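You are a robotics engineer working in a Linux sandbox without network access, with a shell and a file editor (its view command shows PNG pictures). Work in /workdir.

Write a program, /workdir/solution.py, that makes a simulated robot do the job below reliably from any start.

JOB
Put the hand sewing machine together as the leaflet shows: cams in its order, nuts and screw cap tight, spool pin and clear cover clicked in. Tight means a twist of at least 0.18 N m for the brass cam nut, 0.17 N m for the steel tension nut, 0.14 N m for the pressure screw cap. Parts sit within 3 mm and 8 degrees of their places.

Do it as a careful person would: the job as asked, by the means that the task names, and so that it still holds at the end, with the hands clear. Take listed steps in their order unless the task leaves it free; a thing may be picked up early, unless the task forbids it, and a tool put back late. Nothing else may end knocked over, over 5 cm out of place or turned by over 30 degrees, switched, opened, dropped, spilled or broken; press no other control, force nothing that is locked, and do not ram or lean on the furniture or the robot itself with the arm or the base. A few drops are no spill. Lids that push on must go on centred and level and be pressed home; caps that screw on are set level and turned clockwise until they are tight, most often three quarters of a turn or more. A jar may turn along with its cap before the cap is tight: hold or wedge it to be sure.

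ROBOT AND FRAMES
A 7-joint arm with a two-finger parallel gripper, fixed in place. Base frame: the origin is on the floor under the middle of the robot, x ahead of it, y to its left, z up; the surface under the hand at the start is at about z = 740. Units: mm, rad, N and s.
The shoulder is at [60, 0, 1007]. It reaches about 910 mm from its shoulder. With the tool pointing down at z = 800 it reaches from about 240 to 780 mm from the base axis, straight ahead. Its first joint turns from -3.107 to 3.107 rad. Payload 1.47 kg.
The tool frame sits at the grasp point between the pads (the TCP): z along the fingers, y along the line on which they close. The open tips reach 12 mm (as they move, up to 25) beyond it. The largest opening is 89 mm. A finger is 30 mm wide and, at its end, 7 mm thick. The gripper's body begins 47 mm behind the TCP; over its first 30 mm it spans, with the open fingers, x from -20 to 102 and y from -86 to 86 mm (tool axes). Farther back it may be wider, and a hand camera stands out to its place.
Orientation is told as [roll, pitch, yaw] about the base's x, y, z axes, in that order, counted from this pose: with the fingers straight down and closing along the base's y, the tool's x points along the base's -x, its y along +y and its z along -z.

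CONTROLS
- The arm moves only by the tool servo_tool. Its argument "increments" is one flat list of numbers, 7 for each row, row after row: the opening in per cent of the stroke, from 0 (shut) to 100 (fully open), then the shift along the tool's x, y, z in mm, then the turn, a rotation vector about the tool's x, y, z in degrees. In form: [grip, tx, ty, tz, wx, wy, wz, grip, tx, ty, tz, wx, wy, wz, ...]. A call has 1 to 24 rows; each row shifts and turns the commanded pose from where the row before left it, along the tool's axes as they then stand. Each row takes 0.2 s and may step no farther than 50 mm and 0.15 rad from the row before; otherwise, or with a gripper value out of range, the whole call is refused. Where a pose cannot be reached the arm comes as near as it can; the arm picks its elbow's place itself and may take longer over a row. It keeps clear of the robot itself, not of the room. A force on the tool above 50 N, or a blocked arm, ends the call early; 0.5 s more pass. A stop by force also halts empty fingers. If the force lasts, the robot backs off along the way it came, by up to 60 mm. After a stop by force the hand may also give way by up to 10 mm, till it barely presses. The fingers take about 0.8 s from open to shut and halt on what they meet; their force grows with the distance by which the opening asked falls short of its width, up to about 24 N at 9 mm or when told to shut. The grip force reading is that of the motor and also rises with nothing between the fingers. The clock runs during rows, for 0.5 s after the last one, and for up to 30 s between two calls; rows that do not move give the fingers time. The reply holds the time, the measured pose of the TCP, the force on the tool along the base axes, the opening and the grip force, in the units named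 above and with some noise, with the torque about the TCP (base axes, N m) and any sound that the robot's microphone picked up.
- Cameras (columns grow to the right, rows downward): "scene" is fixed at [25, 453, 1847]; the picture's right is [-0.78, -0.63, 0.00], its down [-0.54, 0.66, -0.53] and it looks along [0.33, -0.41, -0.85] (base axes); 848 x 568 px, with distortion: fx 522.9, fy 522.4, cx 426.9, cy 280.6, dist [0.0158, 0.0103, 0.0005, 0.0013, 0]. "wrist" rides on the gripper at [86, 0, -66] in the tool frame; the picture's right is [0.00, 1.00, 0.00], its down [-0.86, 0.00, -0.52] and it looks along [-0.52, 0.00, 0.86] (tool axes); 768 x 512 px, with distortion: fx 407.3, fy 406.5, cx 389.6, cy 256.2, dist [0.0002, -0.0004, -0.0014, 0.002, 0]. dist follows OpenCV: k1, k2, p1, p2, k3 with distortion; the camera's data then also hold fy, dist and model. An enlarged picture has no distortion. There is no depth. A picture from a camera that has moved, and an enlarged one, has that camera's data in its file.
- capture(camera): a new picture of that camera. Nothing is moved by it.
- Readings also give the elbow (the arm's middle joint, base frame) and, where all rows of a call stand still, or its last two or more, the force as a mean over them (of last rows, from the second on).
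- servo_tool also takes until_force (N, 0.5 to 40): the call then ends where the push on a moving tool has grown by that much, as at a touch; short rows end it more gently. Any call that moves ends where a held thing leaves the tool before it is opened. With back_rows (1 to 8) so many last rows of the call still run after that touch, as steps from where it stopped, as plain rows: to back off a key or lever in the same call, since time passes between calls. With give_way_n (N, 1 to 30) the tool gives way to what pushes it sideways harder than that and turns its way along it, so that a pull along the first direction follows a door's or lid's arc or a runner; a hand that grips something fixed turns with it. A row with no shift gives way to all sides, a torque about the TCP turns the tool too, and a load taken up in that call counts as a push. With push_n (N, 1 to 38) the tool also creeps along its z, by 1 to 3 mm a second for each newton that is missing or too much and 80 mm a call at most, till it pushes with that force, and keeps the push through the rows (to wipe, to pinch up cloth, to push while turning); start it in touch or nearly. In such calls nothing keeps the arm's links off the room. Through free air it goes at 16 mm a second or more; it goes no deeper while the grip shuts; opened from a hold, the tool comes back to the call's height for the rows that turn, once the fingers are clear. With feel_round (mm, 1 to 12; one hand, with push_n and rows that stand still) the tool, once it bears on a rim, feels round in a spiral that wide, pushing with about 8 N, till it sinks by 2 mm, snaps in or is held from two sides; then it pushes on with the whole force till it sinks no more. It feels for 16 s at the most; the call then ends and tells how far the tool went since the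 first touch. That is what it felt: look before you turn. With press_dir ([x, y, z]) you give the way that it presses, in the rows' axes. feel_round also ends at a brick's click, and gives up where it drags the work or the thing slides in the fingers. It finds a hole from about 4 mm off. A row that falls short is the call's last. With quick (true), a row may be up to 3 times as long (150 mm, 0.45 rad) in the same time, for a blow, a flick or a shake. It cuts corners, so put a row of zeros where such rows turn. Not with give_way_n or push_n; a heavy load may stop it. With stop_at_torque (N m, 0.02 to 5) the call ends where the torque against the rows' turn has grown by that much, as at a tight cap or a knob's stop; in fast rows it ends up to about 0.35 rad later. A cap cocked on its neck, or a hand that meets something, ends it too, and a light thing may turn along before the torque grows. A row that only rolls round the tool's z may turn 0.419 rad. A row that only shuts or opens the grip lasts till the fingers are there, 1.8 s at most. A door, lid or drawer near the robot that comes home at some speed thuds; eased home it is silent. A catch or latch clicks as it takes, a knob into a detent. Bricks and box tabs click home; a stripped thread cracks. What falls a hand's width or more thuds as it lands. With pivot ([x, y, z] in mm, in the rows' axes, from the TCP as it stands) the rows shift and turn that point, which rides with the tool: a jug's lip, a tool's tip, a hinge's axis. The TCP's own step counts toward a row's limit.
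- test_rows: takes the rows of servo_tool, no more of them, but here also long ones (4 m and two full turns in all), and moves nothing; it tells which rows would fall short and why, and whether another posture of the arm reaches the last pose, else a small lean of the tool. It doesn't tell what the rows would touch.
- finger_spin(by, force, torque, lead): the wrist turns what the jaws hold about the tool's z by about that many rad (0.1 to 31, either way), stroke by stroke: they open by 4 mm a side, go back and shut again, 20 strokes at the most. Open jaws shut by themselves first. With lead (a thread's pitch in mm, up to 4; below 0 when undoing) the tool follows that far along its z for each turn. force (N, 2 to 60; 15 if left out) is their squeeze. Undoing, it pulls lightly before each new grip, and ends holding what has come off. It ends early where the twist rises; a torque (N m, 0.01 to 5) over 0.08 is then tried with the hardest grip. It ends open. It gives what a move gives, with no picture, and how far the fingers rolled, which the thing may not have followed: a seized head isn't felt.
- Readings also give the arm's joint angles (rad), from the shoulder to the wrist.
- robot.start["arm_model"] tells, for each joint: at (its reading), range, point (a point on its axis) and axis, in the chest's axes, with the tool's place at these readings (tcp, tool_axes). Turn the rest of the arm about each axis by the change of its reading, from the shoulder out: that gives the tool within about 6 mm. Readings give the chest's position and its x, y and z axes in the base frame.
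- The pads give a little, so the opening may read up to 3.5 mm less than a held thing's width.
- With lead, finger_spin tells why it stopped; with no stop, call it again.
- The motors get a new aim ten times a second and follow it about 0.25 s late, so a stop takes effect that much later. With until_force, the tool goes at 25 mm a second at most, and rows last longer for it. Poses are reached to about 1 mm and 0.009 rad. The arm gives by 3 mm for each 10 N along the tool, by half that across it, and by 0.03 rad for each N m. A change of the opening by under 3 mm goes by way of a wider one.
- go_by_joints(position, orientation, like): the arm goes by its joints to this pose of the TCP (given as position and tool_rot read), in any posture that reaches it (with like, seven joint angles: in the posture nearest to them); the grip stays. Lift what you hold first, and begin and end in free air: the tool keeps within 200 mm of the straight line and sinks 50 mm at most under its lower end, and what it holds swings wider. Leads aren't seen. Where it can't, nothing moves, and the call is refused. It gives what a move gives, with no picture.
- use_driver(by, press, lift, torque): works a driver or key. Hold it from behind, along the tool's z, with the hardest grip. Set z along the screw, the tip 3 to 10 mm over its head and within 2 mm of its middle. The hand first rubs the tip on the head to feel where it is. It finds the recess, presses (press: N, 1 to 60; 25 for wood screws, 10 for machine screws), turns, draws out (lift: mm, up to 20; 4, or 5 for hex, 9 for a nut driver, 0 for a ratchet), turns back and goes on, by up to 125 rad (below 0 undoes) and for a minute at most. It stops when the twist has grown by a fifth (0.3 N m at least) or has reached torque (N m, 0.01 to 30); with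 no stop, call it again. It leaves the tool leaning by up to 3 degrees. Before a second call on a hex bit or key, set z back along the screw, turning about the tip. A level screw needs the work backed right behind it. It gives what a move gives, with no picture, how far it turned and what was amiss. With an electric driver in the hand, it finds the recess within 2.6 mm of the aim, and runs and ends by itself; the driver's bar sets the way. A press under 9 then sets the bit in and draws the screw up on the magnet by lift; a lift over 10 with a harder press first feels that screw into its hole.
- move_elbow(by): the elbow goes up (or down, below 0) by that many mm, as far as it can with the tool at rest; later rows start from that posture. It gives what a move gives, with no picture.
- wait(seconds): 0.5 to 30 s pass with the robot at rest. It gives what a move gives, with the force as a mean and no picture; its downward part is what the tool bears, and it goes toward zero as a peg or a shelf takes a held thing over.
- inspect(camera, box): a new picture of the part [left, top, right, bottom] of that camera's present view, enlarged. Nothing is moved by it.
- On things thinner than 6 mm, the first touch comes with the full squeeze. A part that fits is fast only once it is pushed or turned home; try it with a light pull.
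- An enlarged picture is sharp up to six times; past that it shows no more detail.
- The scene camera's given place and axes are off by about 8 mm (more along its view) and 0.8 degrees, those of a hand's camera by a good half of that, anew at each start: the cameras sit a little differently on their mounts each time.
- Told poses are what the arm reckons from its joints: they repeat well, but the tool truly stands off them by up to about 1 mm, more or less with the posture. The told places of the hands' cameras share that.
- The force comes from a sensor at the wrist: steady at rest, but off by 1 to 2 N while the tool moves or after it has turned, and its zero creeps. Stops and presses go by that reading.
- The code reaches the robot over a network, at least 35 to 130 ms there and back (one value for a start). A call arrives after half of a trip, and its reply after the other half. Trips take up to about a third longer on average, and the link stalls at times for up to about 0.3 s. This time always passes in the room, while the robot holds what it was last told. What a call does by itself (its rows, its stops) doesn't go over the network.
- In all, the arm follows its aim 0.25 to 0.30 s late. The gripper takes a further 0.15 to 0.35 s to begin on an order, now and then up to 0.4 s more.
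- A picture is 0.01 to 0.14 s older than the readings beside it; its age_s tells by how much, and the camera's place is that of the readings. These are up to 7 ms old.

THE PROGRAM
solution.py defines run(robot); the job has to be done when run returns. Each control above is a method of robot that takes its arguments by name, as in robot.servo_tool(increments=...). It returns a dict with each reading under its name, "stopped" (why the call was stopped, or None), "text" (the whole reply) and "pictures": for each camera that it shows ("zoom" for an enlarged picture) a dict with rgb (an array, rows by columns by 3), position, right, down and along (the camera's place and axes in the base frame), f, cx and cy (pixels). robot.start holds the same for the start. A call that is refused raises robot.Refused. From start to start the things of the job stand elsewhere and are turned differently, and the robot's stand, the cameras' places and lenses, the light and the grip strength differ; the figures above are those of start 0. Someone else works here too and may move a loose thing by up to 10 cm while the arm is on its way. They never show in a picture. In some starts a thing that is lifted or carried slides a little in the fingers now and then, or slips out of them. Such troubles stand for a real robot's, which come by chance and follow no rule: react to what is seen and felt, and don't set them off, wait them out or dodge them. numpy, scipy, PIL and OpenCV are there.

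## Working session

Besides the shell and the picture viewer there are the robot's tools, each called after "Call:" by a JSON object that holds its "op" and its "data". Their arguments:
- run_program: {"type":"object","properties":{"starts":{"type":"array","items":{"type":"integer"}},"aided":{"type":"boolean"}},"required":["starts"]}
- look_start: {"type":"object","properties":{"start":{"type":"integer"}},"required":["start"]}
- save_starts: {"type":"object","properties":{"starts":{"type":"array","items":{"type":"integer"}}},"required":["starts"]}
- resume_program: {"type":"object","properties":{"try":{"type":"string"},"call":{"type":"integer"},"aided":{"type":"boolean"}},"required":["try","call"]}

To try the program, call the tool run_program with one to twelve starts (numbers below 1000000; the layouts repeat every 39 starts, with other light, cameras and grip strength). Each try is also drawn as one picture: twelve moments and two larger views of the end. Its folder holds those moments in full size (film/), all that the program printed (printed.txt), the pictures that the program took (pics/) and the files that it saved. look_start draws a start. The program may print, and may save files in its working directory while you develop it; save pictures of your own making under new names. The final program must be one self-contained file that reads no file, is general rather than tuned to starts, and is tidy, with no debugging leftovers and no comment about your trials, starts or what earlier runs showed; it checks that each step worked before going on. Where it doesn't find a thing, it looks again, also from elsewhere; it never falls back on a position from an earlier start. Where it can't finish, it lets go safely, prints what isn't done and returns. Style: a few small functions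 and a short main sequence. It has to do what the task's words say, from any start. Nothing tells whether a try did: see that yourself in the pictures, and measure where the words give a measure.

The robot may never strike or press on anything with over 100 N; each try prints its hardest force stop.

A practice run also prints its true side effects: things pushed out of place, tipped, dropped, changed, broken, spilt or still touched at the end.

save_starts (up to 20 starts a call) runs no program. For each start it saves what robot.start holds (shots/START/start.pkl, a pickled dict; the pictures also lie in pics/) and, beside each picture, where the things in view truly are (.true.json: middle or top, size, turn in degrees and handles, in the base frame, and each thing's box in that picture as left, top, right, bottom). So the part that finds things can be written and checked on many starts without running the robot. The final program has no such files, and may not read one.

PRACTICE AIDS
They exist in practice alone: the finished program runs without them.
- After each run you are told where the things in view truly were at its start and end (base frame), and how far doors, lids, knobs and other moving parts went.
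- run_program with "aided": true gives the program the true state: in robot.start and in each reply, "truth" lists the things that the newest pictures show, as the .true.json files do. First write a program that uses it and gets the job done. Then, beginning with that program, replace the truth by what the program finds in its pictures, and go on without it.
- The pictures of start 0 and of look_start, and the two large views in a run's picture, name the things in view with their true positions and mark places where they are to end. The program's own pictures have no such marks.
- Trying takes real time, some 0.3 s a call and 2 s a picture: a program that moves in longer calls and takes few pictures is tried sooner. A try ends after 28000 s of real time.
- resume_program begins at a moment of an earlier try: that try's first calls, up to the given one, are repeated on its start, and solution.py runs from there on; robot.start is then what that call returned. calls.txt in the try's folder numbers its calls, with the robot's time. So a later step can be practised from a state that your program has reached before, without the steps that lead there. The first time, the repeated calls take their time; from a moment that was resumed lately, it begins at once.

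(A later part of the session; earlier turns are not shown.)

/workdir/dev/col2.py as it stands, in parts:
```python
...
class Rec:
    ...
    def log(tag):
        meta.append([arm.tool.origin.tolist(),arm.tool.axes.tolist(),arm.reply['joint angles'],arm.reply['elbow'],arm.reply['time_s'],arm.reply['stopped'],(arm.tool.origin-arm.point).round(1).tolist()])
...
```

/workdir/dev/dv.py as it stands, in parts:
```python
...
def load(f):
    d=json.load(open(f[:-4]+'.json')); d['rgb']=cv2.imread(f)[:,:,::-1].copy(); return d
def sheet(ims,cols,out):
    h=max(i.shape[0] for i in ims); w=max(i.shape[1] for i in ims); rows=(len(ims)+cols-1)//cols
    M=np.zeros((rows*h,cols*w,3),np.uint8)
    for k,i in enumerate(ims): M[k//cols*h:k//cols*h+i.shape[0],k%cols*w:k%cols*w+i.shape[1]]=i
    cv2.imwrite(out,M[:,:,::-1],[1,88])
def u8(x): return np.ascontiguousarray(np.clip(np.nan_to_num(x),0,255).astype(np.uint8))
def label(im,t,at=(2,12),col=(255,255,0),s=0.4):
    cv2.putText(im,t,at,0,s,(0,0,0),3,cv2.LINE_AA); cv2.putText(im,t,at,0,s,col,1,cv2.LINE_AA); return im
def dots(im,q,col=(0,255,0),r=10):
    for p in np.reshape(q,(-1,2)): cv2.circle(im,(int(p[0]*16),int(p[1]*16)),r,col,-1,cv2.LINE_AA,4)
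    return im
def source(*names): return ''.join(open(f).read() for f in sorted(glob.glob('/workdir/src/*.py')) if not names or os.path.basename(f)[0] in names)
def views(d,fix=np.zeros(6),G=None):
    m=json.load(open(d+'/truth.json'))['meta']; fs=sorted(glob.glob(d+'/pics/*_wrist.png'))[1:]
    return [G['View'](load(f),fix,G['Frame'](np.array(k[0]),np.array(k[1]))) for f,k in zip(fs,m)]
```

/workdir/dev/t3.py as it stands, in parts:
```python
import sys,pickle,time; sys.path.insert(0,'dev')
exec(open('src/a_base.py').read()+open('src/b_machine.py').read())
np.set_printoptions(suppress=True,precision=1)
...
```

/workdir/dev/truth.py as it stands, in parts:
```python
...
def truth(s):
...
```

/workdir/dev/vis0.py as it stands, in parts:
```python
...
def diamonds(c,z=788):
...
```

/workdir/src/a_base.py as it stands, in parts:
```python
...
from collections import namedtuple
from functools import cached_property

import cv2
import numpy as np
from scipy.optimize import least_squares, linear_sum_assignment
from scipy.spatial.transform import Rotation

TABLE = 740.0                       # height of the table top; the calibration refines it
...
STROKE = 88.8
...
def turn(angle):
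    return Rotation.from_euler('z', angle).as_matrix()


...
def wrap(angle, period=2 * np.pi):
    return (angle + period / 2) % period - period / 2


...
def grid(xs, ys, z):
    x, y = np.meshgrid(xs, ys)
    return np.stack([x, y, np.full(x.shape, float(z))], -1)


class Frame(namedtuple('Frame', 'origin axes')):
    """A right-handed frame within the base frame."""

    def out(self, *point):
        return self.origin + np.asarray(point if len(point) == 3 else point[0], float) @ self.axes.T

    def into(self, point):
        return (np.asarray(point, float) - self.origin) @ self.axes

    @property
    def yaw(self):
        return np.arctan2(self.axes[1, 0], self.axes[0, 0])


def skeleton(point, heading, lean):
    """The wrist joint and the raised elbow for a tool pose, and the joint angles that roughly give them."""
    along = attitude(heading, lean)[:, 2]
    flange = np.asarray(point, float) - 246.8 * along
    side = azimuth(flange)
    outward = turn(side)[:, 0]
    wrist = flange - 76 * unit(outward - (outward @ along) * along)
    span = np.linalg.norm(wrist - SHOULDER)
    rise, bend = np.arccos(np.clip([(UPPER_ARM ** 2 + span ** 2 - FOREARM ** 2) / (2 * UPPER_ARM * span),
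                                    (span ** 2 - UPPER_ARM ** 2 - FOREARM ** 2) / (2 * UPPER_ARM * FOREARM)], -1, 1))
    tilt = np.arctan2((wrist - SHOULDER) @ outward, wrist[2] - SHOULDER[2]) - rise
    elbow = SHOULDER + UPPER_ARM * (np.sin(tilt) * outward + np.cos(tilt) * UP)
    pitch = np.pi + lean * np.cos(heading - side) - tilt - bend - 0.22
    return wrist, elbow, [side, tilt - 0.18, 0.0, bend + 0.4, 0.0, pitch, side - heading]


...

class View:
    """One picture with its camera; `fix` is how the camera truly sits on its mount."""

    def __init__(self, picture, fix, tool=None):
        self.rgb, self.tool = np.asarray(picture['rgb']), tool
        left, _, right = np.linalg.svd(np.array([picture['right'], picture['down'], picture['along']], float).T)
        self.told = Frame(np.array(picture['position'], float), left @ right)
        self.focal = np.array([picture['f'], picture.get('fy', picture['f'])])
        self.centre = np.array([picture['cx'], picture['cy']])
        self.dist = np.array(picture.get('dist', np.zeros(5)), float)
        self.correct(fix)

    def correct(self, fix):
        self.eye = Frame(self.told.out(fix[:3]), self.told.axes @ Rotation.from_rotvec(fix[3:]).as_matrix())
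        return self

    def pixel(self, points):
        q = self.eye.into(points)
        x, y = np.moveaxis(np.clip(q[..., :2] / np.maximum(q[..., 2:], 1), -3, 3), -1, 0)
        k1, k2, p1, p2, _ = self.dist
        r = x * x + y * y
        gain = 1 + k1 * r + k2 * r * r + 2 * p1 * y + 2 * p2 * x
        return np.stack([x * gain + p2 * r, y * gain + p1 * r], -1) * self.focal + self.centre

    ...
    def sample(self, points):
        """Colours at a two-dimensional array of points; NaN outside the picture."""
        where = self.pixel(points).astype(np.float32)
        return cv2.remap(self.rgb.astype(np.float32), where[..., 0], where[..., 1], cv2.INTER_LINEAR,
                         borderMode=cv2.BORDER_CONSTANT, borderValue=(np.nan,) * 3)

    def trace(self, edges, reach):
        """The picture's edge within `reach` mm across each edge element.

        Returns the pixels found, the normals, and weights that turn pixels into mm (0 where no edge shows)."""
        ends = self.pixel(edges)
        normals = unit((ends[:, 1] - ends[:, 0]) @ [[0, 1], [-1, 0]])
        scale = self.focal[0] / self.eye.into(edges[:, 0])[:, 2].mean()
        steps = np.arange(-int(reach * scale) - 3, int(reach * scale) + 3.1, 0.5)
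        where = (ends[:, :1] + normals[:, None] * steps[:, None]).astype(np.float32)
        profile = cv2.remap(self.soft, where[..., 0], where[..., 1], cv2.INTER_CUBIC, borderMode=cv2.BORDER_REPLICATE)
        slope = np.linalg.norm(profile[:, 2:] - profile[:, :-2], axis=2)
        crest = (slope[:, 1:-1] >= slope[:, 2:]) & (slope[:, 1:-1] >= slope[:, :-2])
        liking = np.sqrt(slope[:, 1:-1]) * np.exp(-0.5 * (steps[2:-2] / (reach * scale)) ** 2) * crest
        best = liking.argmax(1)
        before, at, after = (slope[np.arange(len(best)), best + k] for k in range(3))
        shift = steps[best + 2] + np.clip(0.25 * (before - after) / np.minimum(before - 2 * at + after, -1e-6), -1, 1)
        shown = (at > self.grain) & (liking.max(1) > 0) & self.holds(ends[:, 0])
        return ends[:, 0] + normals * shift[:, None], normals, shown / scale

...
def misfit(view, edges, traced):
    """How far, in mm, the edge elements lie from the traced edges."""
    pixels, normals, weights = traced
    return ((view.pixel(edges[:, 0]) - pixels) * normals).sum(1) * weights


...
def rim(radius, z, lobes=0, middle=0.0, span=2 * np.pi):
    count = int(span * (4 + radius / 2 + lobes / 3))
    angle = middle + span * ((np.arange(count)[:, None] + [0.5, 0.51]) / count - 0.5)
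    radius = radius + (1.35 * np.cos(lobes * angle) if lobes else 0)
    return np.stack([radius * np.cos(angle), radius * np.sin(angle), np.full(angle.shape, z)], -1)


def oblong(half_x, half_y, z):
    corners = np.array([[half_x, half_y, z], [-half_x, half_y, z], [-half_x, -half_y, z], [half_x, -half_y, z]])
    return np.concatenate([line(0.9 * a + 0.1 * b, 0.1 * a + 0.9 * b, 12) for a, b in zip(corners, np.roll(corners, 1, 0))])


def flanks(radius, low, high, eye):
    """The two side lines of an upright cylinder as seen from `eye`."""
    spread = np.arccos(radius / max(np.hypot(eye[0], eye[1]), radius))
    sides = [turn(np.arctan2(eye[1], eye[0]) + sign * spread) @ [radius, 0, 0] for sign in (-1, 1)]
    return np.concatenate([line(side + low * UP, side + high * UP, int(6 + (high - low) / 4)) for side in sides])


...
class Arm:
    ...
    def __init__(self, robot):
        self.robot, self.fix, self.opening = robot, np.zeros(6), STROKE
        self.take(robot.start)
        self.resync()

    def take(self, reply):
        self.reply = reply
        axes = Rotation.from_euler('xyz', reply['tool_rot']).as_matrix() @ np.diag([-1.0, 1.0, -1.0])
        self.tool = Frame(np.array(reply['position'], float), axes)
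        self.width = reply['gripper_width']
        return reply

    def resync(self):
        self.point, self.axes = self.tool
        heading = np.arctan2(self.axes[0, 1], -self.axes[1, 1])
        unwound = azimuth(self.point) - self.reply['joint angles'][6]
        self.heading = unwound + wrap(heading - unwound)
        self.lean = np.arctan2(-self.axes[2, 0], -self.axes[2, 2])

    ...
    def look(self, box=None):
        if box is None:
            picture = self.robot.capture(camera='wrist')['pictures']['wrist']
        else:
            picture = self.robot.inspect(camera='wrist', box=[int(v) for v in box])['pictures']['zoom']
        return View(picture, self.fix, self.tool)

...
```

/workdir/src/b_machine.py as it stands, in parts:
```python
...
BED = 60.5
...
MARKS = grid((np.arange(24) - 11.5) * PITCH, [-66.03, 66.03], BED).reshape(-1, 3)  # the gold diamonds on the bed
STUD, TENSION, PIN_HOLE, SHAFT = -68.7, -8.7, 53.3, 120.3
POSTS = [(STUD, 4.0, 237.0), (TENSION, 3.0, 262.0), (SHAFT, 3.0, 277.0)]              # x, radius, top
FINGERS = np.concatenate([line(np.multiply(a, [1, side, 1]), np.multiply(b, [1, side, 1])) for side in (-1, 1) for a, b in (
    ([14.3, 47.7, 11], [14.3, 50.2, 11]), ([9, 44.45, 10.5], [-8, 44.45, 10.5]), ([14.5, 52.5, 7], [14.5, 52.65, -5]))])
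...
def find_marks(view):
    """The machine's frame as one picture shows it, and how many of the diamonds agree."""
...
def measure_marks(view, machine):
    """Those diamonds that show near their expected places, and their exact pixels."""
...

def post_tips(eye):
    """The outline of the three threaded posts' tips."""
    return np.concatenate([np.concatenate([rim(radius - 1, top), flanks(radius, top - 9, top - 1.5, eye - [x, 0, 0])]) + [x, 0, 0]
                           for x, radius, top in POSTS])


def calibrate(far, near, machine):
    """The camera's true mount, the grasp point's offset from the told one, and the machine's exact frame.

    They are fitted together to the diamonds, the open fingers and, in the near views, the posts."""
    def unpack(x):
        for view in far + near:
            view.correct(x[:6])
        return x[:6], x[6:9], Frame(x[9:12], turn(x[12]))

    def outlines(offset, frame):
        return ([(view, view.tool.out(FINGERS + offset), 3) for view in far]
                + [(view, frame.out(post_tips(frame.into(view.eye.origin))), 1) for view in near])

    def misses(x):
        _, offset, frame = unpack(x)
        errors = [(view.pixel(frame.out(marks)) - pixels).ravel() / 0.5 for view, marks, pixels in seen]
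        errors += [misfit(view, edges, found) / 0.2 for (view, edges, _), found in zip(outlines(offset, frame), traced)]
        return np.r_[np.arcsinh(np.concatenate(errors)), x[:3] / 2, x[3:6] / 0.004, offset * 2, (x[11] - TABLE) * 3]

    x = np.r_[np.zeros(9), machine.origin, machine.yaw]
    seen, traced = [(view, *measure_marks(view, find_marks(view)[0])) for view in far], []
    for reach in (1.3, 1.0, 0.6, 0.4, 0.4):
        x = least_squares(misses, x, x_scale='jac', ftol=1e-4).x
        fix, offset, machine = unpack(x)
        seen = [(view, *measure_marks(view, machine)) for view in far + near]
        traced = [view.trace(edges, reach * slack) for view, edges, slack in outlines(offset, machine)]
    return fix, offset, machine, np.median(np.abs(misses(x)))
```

```bash
cd /workdir; python - <<'E'
s=open('src/a_base.py').read()
i=s.index('class View:'); j=s.index('    def pixel(self')
s=s[:i]+'''class View:
    """One picture, the tool's frame when it was taken, and the camera's frame, which follows from its mount."""

    def __init__(self, picture, tool, mount):
        self.rgb, self.tool, self.eye = np.asarray(picture['rgb']), tool, tool.chain(mount)
        self.focal = np.array([picture['f'], picture.get('fy', picture['f'])])
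        self.centre = np.array([picture['cx'], picture['cy']])
        self.dist = np.array(picture.get('dist', np.zeros(5)), float)

'''+s[j:]
s=s.replace('''    @property
    def yaw(self):''','''    def chain(self, inner):
        return Frame(self.out(inner.origin), self.axes @ inner.axes)

    def nudged(self, shift, spin):
        return self.chain(Frame(shift, Rotation.from_rotvec(spin).as_matrix()))

    @property
    def yaw(self):''')
s=s.replace('''        self.robot, self.fix, self.opening = robot, np.zeros(6), STROKE
        self.take(robot.start)
        self.resync()
''','''        self.robot, self.opening = robot, STROKE
        self.take(robot.start)
        self.resync()
        camera = robot.start['pictures']['wrist']
        axes = Rotation.from_matrix(np.transpose([camera['right'], camera['down'], camera['along']])).as_matrix()
        self.mount = Frame(self.tool.into(camera['position']), self.tool.axes.T @ axes)
''').replace("View(picture, self.fix, self.tool)","View(picture, self.tool, self.mount)")
open('src/a_base.py','w').write(s)
s=open('src/b_machine.py').read()
i=s.index('def calibrate')
s=s[:i]+'''def calibrate(views, mount, machine):
    """The camera's true mount and the machine's exact frame, fitted to the open fingers and the diamonds."""
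    def unpack(x):
        fitted = mount.nudged(x[:3], x[3:6])
        for view in views:
            view.eye = view.tool.chain(fitted)
        return fitted, Frame(x[6:9], turn(x[9]))

    def misses(x):
        frame = unpack(x)[1]
        errors = [(view.pixel(frame.out(marks)) - pixels).ravel() / 0.5 for view, marks, pixels in seen]
        errors += [misfit(view, view.tool.out(FINGERS), found) / 0.2 for view, found in zip(views, traced)]
        return np.r_[np.arcsinh(np.concatenate(errors)), x[:3] / 2, x[3:6] / 0.004, (x[8] - TABLE) * 3]

    x = np.r_[np.zeros(6), machine.origin, machine.yaw]
    seen = [(view, *measure_marks(view, find_marks(view)[0])) for view in views[:3]]
    for reach in (0, 4, 2, 1):
        traced = [view.trace(view.tool.out(FINGERS), reach) for view in views if reach]
        x = least_squares(misses, x, x_scale='jac', ftol=1e-4).x
        fitted, machine = unpack(x)
        seen = [(view, *measure_marks(view, machine)) for view in views]
    return fitted, machine, np.median(np.abs(misses(x)))
'''
open('src/b_machine.py','w').write(s)
s=open('dev/dv.py').read()
i=s.index('def views')
s=s[:i]+'''def mount0(G): return G['Frame'](np.array([86,0,-66.4]),G['Rotation'].from_matrix(np.array([[0,1,0],[-.856,0,-.517],[-.517,0,.856]]).T).as_matrix())
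def views(d,mount=None,G=None):
    m=json.load(open(d+'/truth.json'))['meta']; fs=sorted(glob.glob(d+'/pics/*_wrist.png'))[1:]
    return [G['View'](load(f),G['Frame'](np.array(k[0]),np.array(k[1])),mount or mount0(G)) for f,k in zip(fs,m)]
'''
open('dev/dv.py','w').write(s)
E
cat > dev/t14.py <<'E'
from dv import *
exec(source('a','b'))
R=[]; m0=mount0(globals())
for d in sorted(glob.glob('runs/016_start*')):
  for use in ((1,2,7),(1,2,7,3,4,5,6,8),(1,2,7,11,13,14,16)):
    A=views(d,G=globals()); t0=time.time()
    mount,M,e=calibrate([A[i] for i in use],m0,find_marks(A[1])[0]); print(d[-7:],m0.into(mount.origin),(Rotation.from_matrix(m0.axes.T@mount.axes).as_rotvec()*1000).round(1),M.origin,np.degrees(M.yaw).round(2),round(e,2),round(time.time()-t0,1))
    Z=[View(load(k),a.tool,mount) for k,a in zip(sorted(glob.glob(d+'/pics/*_zoom.png'))[1:],A[11:])]
    for k,(u,r,top) in enumerate(POSTS):
        if k==1: continue
        out=[]
        for v in (Z[:3] if k==2 else Z[3:]):
            E=M.out(np.concatenate([rim(r-1,top),flanks(r,top-9,top-1.5,M.into(v.eye.origin)-[u,0,0])])+[u,0,0]); q=np.zeros(2)
            for reach in (1.2,.8,.5):
                t=v.trace(E+np.r_[q,0],reach); q=least_squares(lambda q:misfit(v,E+np.r_[q,0],t),q,loss='cauchy',f_scale=reach/5).x
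            out.append((np.r_[q,0]@M.axes)[:2].round(2).tolist())
        print('   ',u,out,end='')
    print()
E
python dev/t14.py
```

```text
start13 [-1.91 -0.08  2.18] [5.4 6.7 8.4] [485.25  84.23 740.31] -89.8 0.17 3.1
    -68.7 [[-0.8, -0.59], [0.19, -1.15], [0.76, -0.33]]    120.3 [[-0.09, -0.66], [-0.01, -1.38], [0.24, -0.68]]
start13 [-1.77 -0.14  2.11] [5.5 6.2 9. ] [485.23  84.29 740.16] -89.86 0.4 3.8
    -68.7 [[-0.78, -0.7], [0.32, -1.24], [0.88, -0.31]]    120.3 [[-0.08, -0.58], [0.12, -1.28], [0.36, -0.47]]
start13 [-1.87 -0.21  2.21] [4.9 6.5 8.1] [485.08  84.27 740.17] -89.8 0.32 3.7
    -68.7 [[-0.8, -0.44], [0.26, -1.02], [0.85, -0.13]]    120.3 [[-0.09, -0.51], [0.05, -1.25], [0.33, -0.49]]
start21 [ 1.28 -3.29  4.55] [-4.6 -5.3 -5.2] [484.81 -15.37 740.25] -90.15 0.38 3.2
    -68.7 [[0.5, -0.5], [1.17, -0.97], [-0.67, -0.32]]    120.3 [[0.3, 0.36], [0.91, 0.18], [1.18, 0.22]]
start21 [ 1.09 -3.35  4.53] [-4.5 -4.2 -6.6] [484.76 -15.47 740.12] -90.03 0.53 4.0
    -68.7 [[0.37, -0.29], [1.05, -0.81], [-0.72, -0.15]]    120.3 [[0.16, 0.19], [0.79, -0.04], [1.11, 0.01]]
start21 [ 1.21 -3.41  4.62] [-5.1 -4.9 -6.2] [484.68 -15.42 740.45] -90.08 0.51 4.0
    -68.7 [[0.7, -0.3], [1.11, -0.5], [1.54, -0.11]]    120.3 [[0.49, 0.34], [0.85, 0.42], [0.87, 0.21]]
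start24 [ 2.25 -0.28  5.  ] [-0.8 -0.1 -1.1] [435.16  33.4  740.19] -90.05 0.38 3.2
    -68.7 [[-0.74, -0.48], [0.33, -0.78], [0.55, -0.26]]    120.3 [[0.11, -0.26], [0.31, -0.37], [0.35, -0.04]]
start24 [ 2.29 -0.32  5.04] [-0.8 -0.6 -1.7] [435.14  33.53 740.24] -90.02 0.35 4.1
    -68.7 [[-0.51, -0.41], [0.44, -0.61], [0.56, -0.22]]    120.3 [[0.35, -0.29], [0.42, -0.29], [0.37, -0.09]]
start24 [ 2.22 -0.39  5.07] [-1.3 -0.  -1.6] [434.9   33.54 740.02] -90.02 0.36 4.0
    -68.7 [[-0.68, -0.17], [0.47, -0.55], [0.76, 0.04]]    120.3 [[0.18, -0.07], [0.44, -0.25], [0.57, 0.13]]
start27 [-0.02  1.65  4.22] [ 4.8  3.3 -3.7] [434.89 -16.37 739.85] -89.93 0.27 3.1
    -68.7 [[-0.29, -0.18], [0.57, -0.47], [1.14, 0.12]]    120.3 [[0.16, -0.17], [0.33, -0.15], [0.97, -0.15]]
start27 [0.05 1.58 4.25] [ 4.5  2.7 -3.5] [434.95 -16.36 740.02] -89.95 0.32 3.9
    -68.7 [[-0.09, -0.27], [0.56, -0.36], [0.94, 0.02]]    120.3 [[0.35, -0.18], [0.32, 0.02], [0.77, -0.18]]
start27 [-0.04  1.57  4.22] [ 4.6  3.5 -3.4] [434.79 -16.47 739.85] -89.94 0.36 3.8
    -68.7 [[-0.32, -0.1], [0.46, -0.31], [0.96, 0.2]]    120.3 [[0.13, -0.04], [0.22, 0.05], [0.79, -0.02]]
```

```bash
cd /workdir; python - <<'E'
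s=open('src/b_machine.py').read()
i=s.index('def post_tips'); j=s.index('def calibrate')
s=s[:i]+s[j:]
s=s.replace("-68.7, -8.7, 53.3, 120.3","-68.4, -8.4, 53.6, 120.6")
import re
s=re.sub(r"POSTS = .*\n","",s)
open('src/b_machine.py','w').write(s)
E
cat > dev/cal.py <<'E'
from dv import *
exec(source('a','b'))
m0=mount0(globals()); out={}
for d in sorted(glob.glob('runs/01[45]_start*'))+['runs/016_start24']:
    A=views(d,G=globals()); mount,M,e=calibrate([A[i] for i in (1,2,7)],m0,find_marks(A[1])[0]); out[d]=(tuple(mount),tuple(M))
    print(d[-11:],m0.into(mount.origin),(Rotation.from_matrix(m0.axes.T@mount.axes).as_rotvec()*1000).round(1),M.origin,np.degrees(M.yaw).round(2),round(e,2))
pickle.dump(out,open('dev/cal1.pkl','wb'))
E
python dev/cal.py
cat >> dev/dv.py <<'E'
def surveys(G):
    for d,(m,M) in pickle.load(open('/workdir/dev/cal1.pkl','rb')).items():
        yield d,views('/workdir/'+d,G['Frame'](*m),G),G['Frame'](*M),json.load(open('/workdir/'+d+'/truth.json'))['truth']
E
cat > dev/t18.py <<'E'
from dv import *
exec(source('a','b'))
ims=[]
for d,V,M,T in list(surveys(globals()))[::4]:
    P=M.out(grid(np.arange(-540,640),np.arange(340,-290,-1),12))
    im=np.nanmedian([v.sample(P) for v in V[:10]],0); im=u8(im)
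    for u in range(-500,640,100): im[:10,u+540]=(255,0,255)
    for v in range(-200,340,100): im[340-v,:10]=(255,0,255)
    ims.append(label(cv2.resize(im,None,fx=.8,fy=.8,interpolation=cv2.INTER_AREA),d))
sheet(ims,2,'v/a.jpg')
E
python dev/t18.py 2>/dev/null
```

```text
/014_start0 [ 3.82 -3.7  -0.93] [1.2 5.8 0.8] [484.94 -66.2  740.  ] -89.96 0.33
/014_start1 [ 1.73  2.94 -2.69] [-2.9 -2.8 -7. ] [425.6  401.64 739.95] -45.06 0.22
014_start10 [-2.43 -5.13 -2.74] [1.2 0.5 5.7] [355.57 472.49 740.04] -45.02 0.23
014_start11 [ 3.27 -1.84 -2.37] [-6.   7.2  1.1] [435.33 133.49 740.21] -89.95 0.21
/014_start2 [-2.04 -2.    6.48] [-2.1 -7.6  1.6] [390.24 367.29 740.16] -44.94 0.29
/014_start3 [-2.18  3.22 -9.16] [-4.2 -9.7 -0.5] [426.31 402.51 740.15] -45.05 0.4
/014_start4 [-3.15  3.1   1.68] [-1.1 11.1 -1. ] [535.09 133.61 740.17] -90.14 0.27
/014_start5 [-0.05 -0.61  7.89] [-5.6  8.4  2.9] [483.99  81.16 739.35] -90.12 0.37
/014_start6 [-1.37 -2.04  5.89] [-3.3 -0.6  2.1] [319.02 437.95 740.15] -45.06 0.32
/014_start7 [ 0.32  0.   -1.15] [-2.6 -0.5  5.1] [434.44 -66.5  739.62] -89.88 0.21
/014_start8 [-6.08 -5.66 -1.76] [-5.5 -6.3  5.5] [389.93 367.67 739.98] -44.83 0.39
/014_start9 [ 6.27 -0.34 -2.42] [-8.4  0.3 -3.8] [486.98 -65.78 741.14] -89.82 0.19
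015_start13 [-1.84 -0.12  2.17] [5.  6.2 8.6] [485.13  84.31 740.39] -89.89 0.22
015_start16 [-0.88 -0.41 -3.46] [-10.3  -3.4  -1.9] [390.07 437.48 740.19] -45.08 0.25
015_start21 [ 1.27 -3.3   4.57] [-4.7 -5.1 -5.2] [484.8  -15.3  740.22] -90.2 0.25
015_start22 [1.8  1.64 0.97] [ 5.6  3.7 -0.7] [485.1   84.57 740.34] -89.9 0.16
015_start27 [-0.01  1.57  4.22] [ 4.   3.2 -3.6] [434.76 -16.28 739.81] -89.91 0.24
015_start33 [-1.95 -3.56  7.  ] [7.1 1.4 3.8] [434.9   33.65 740.11] -89.96 0.29
015_start35 [-0.16 -5.38  4.79] [ 2.4 -6.4  2.6] [485.07  33.96 740.01] -89.93 0.19
015_start37 [ 0.84 -1.17 -4.  ] [0.9 4.2 2.6] [354.61 401.54 739.8 ] -44.98 0.22
016_start24 [ 2.25 -0.28  5.  ] [-0.8 -0.1 -1.1] [435.16  33.4  740.19] -90.05 0.38
```

View /workdir/v/a.jpg

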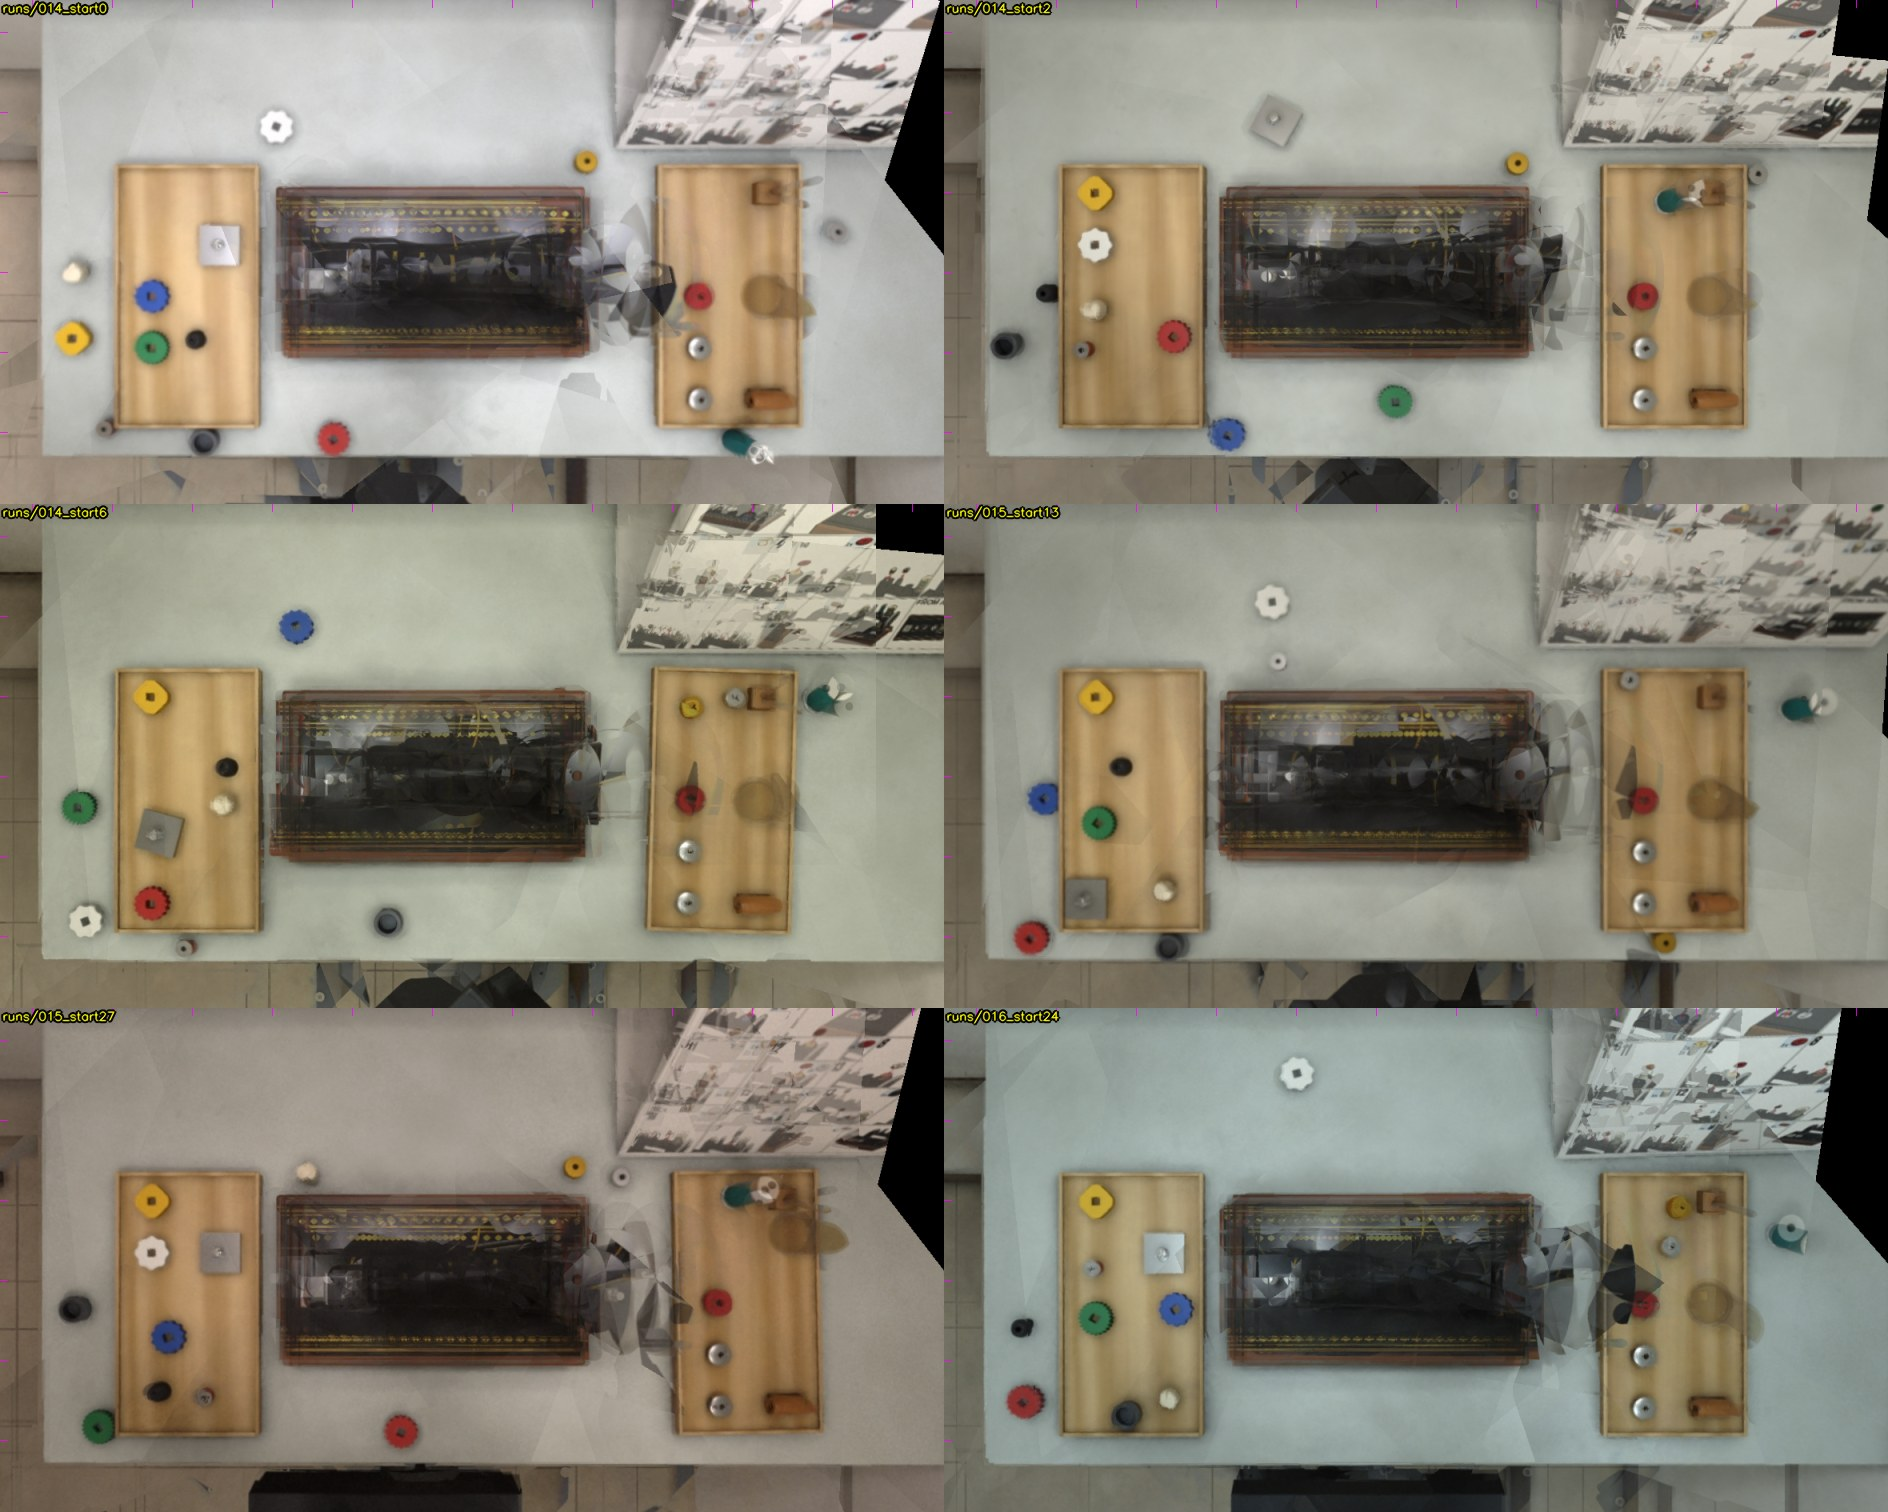

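```bash
cd /workdir; python - <<'E'
s=open('src/a_base.py').read()
s=s.replace('''def skeleton(point''','''class Block(namedtuple('Block', 'frame half_x half_y height rounding', defaults=[0.0])):
    """An obstacle: an upright box or, with rounding, a cylinder that stands at the origin of its frame."""

    def distance(self, points):
        """How far the points lie outside; below zero inside."""
        q = self.frame.into(points)
        x, y, z = np.abs(q[..., 0]) - self.half_x, np.abs(q[..., 1]) - self.half_y, q[..., 2] - self.height
        flat = np.hypot(np.maximum(x, 0), np.maximum(y, 0)) + np.minimum(np.maximum(x, y), 0) - self.rounding
        return np.hypot(np.maximum(flat, 0), np.maximum(z, 0)) + np.minimum(np.maximum(flat, z), 0)

    def corners(self):
        half = np.array([self.half_x + self.rounding, self.half_y + self.rounding, self.height])
        return self.frame.out(half * list(product((-1, 1), (-1, 1), (0, 1))))


def box(frame, x0, x1, y0, y1, height):
    return Block(Frame(frame.out((x0 + x1) / 2, (y0 + y1) / 2, 0), frame.axes), (x1 - x0) / 2, (y1 - y0) / 2, height)


def skeleton(point''')
s=s.replace("from functools import cached_property\n","from functools import cached_property\nfrom itertools import product\n")
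s=s.replace("from scipy.spatial","from scipy.signal import fftconvolve\nfrom scipy.spatial")
s=s.replace('''        self.focal = np.array([picture['f']''','''        self.colours = self.rgb.astype(np.float32)
        self.focal = np.array([picture['f']''')
s=s.replace('''cv2.remap(self.rgb.astype(np.float32), where''','''cv2.remap(self.colours, where''')
s=s.replace('''    def trace(self''','''    def hide(self, corners):
        """Blank out what the convex body with these corners covers."""
        corners = np.asarray(corners)[self.eye.into(corners)[:, 2] > 10]
        if len(corners) > 2:
            cv2.fillConvexPoly(self.colours, cv2.convexHull(self.pixel(corners).astype(np.int32)), (np.nan,) * 3)

    def trace(self''')
open('src/a_base.py','w').write(s)
E
cat > src/c_table.py <<'E'


# ---------------------------------------------------------------- the table and its trays

BENCH = (-488, 620, -229, 330)      # the table top in the machine's frame
TRAY = (90.0, 164.0)                # half a tray's width and length
TRAY_FLOOR, TRAY_RIM = 9.0, 14.5
MACHINE = [(-181, 181, -96, 96, BED), (-93, -44, -25, 25, 226), (-44, 156, -35, 35, 226), (156, 182, -63, 63, 253),
           (182, 200, -68, 16, 205), (200, 250, -63, -53, 146)]


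def mosaic(views, points):
    """The median colour that the views show at each point; NaN where none shows it."""
    layers = np.sort([view.sample(points) for view in views], 0)
    count = np.isfinite(layers).sum(0, keepdims=True)
    return (np.take_along_axis(layers, (count - 1) // 2, 0)[0] + np.take_along_axis(layers, count // 2, 0)[0]) / 2


def tint(colours):
    """Logarithms of red over green, blue over green, and green."""
    red, green, blue = np.moveaxis(np.log(np.asarray(colours) + 4.0), -1, 0)
    return np.stack([red - green, blue - green, green], -1)


def find_trays(views, machine, white):
    """The frames of the two wooden trays, one at each end of the machine."""
    trays = []
    for xs in (np.arange(-500, -150, 2), np.arange(150, 620, 2)):
        points = grid(xs, np.arange(-260, 200, 2), TRAY_RIM)
        colour = tint(mosaic(views, machine.out(points))) - white
        wood = np.nan_to_num(np.clip((colour[..., 0] - colour[..., 1] - 0.45) * 5, -1, 1))
        patch, best = grid(np.arange(-130, 131, 2), np.arange(-200, 201, 2), 0), (-np.inf,)
        for yaw in np.radians(np.arange(-25, 26)):
            beyond = (np.abs(patch @ turn(yaw))[..., :2] - TRAY).max(-1)
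            score = fftconvolve(wood, np.clip(-beyond, -1, 1) * (np.abs(beyond) < 10), 'same')
            best = max(best, (score.max(), yaw, score.argmax()))
        trays.append(Frame(machine.out(points.reshape(-1, 3)[best[2]] * [1, 1, 0]), machine.axes @ turn(best[1])))
    return trays
E
cat > dev/t19.py <<'E'
from dv import *
exec(source('a','b','c'))
ims=[]; S={}; TR={}
FB=[np.array(list(product((-16,16),(s*43,s*(54+k)),(z0,z1)))) for s in(-1,1) for k,z0,z1 in((0,-10,13),(14,-35,-8))]+[np.array(list(product((-25,22),(-60,60),(-47,-50))))]
for d,V,M,T in surveys(globals()):
    t0=time.time()
    for v in V:
        for b in MACHINE: v.hide(box(M,*b).corners())
        for b in FB: v.hide(v.tool.out(b))
    V=V[:11]
    white=np.nanmedian(tint(mosaic(V,M.out(grid(np.arange(-220,220,5),np.r_[-220:-130:5,130:300:5],0)))),axis=(0,1))
    trays=find_trays(V,M,white); TR[d]=([tuple(t) for t in trays],white); print(d,white,[(M.into(t.origin)[:2].round(),round(np.degrees(wrap(t.yaw-M.yaw)))) for t in trays],round(time.time()-t0,1))
    for n,t in T.items():
        if 'machine' in n: continue
        r=min(t['size'][:2])/2; a=np.linspace(0,6.28,24); top=t['foot_top_z'][1]
        if 'plate' in n: top-=12
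        if 'cover' in n and 'plate' not in n: top-=61
        if 'pin' in n: top=764; r=15
        if 'handle' in n: top=765
        rr=np.array([.8,.85,.9] if 'case' in n else [.55,.65,.75])*r
        P=np.stack([t['centre'][0]+rr[:,None]*np.cos(a),t['centre'][1]+rr[:,None]*np.sin(a),top+0*rr[:,None]*a],-1)
        S.setdefault(n.replace(' 2',''),[]).append(np.nanmean(tint(mosaic(V,P)),axis=(0,1))-white)
    if len(ims)<4 and d[-1] in '67':
        P=M.out(grid(np.arange(-540,640),np.arange(340,-290,-1),14)); im=u8(mosaic(V,P))
        for t in trays: q=M.into(t.out(oblong(*TRAY,0)[:,0])); dots(im,np.c_[q[:,0]+540,340-q[:,1]],(0,0,255),20)
        ims.append(label(cv2.resize(im,None,fx=.8,fy=.8,interpolation=cv2.INTER_AREA),d))
pickle.dump(TR,open('dev/trays.pkl','wb'))
for n,s in S.items(): print('%-22s'%n,len(s),np.median(s,0),np.std(s,0),np.min(s,0),np.max(s,0))
sheet(ims+[u8(V[2].colours),u8(V[9].colours)],2,'v/a.jpg')
E
python dev/t19.py 2>&1 | grep -v Warn
```

```text
runs/014_start0 [-0.01 -0.01  5.38] [(array([-306.,  -30.]), -1), (array([372., -30.]), -1)] 0.5
runs/014_start1 [-0.   -0.04  5.14] [(array([-306.,  -30.]), -1), (array([374., -30.]), 1)] 0.5
runs/014_start10 [-0.08 -0.05  5.09] [(array([-300.,   -8.]), 1), (array([372., -30.]), -1)] 0.4
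runs/014_start11 [ 0.   -0.11  5.07] [(array([-310.,  -18.]), -1), (array([372., -30.]), -1)] 0.4
runs/014_start2 [-0.02 -0.06  5.22] [(array([-304.,  -30.]), -1), (array([372., -30.]), -1)] 0.5
runs/014_start3 [-0.01 -0.08  5.07] [(array([-298.,  -44.]), 2), (array([372., -30.]), 1)] 0.5
runs/014_start4 [-0.01 -0.07  5.19] [(array([-296.,   -8.]), 1), (array([372., -28.]), -1)] 0.5
runs/014_start5 [-0.02 -0.06  5.33] [(array([-304.,  -30.]), 12), (array([370., -30.]), 1)] 0.5
runs/014_start6 [-0.02 -0.11  5.23] [(array([-304.,  -30.]), -1), (array([362., -30.]), -2)] 0.4
runs/014_start7 [-0.03 -0.06  5.17] [(array([-304.,  -30.]), -1), (array([372., -30.]), -1)] 0.5
runs/014_start8 [-0.02 -0.06  5.29] [(array([-304.,  -30.]), -1), (array([374., -30.]), 1)] 0.4
runs/014_start9 [ 0.02 -0.06  5.2 ] [(array([-306.,  -30.]), -1), (array([374., -30.]), -1)] 0.5
runs/015_start13 [-0.01 -0.07  5.15] [(array([-304.,  -30.]), -1), (array([372., -30.]), -1)] 0.5
runs/015_start16 [-0.02 -0.09  5.08] [(array([-304.,  -30.]), -1), (array([372., -28.]), 1)] 0.5
runs/015_start21 [-0.05 -0.07  5.06] [(array([-298.,   12.]), -1), (array([382., -34.]), 3)] 0.5
runs/015_start22 [-0.01 -0.05  5.18] [(array([-306.,  -30.]), -1), (array([364., -44.]), 1)] 0.5
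runs/015_start27 [ 0.05 -0.07  5.07] [(array([-304.,  -30.]), -1), (array([392., -26.]), 1)] 0.5
runs/015_start33 [ 0.04 -0.12  5.25] [(array([-304.,  -30.]), -1), (array([364., -44.]), 2)] 0.5
runs/015_start35 [-0.02 -0.03  5.21] [(array([-306.,  -30.]), -1), (array([410., -32.]), -6)] 0.4
runs/015_start37 [-0.01 -0.11  5.12] [(array([-296.,  -24.]), 1), (array([372., -30.]), -1)] 0.4
runs/016_start24 [-0.09 -0.02  5.18] [(array([-306.,  -30.]), -1), (array([372., -30.]), -1)] 0.4
bobbin case            21 [ 0.01  0.04 -0.81] [0.03 0.03 0.22] [-0.03 -0.02 -1.05] [ 0.06  0.1  -0.27]
orange bobbin          21 [ 0.03 -0.   -0.19] [0.02 0.03 0.24] [-0.01 -0.07 -0.71] [0.08 0.05 0.11]
bobbin cover plate     21 [ 0.03  0.02 -0.08] [0.01 0.02 0.17] [ 0.01 -0.03 -0.48] [0.05 0.03 0.08]
blue stitch cam        21 [-0.34  0.65 -0.86] [0.04 0.05 0.11] [-0.43  0.54 -0.99] [-0.26  0.73 -0.65]
yellow stitch cam      21 [ 0.25 -1.12 -0.07] [0.01 0.09 0.04] [ 0.23 -1.38 -0.17] [ 0.26 -0.92  0.  ]
red stitch cam         21 [ 1.09 -0.02 -1.2 ] [0.09 0.02 0.11] [ 0.9  -0.05 -1.42] [ 1.26  0.02 -0.88]
white stitch cam       21 [0.03 0.   0.21] [0.01 0.01 0.03] [ 0.01 -0.01  0.16] [0.03 0.02 0.26]
green stitch cam       21 [-0.69 -0.38 -0.42] [0.08 0.06 0.07] [-0.82 -0.47 -0.64] [-0.51 -0.26 -0.34]
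tension disc           42 [ 0.03 -0.01 -0.23] [0.01 0.02 0.08] [ 0.01 -0.05 -0.34] [0.05 0.04 0.11]
spring cup             21 [ 0.04  0.02 -1.31] [0.05 0.06 0.15] [-0.04 -0.12 -1.52] [ 0.13  0.11 -0.87]
red spool felt         21 [ 1.15 -0.01 -1.41] [0.03 0.01 0.06] [ 1.08 -0.03 -1.52] [ 1.18  0.02 -1.32]
teal thread spool      21 [ 0.03 -0.01  0.2 ] [0.01 0.01 0.08] [ 0.02 -0.02 -0.04] [0.04 0.   0.29]
wooden crank handle    21 [ 0.45 -0.59 -0.74] [0.02 0.02 0.04] [ 0.4  -0.63 -0.87] [ 0.48 -0.52 -0.68]
brass cam nut          21 [ 0.24 -1.01 -0.21] [0.05 0.15 0.22] [ 0.07 -1.24 -0.7 ] [ 0.33 -0.58  0.23]
clear cam cover        21 [ 0.25 -0.4  -0.57] [0.06 0.08 0.06] [ 0.07 -0.46 -0.67] [ 0.27 -0.19 -0.41]
steel tension nut      6 [ 0.03  0.01 -0.09] [0.   0.02 0.22] [ 0.02 -0.03 -0.34] [0.04 0.04 0.33]
pressure screw cap     4 [ 0.07 -0.09  0.17] [0.   0.01 0.04] [ 0.06 -0.09  0.09] [ 0.07 -0.08  0.2 ]
spool pin              1 [ 0.35 -0.41 -0.72] [0. 0. 0.] [ 0.35 -0.41 -0.72] [ 0.35 -0.41 -0.72]
```

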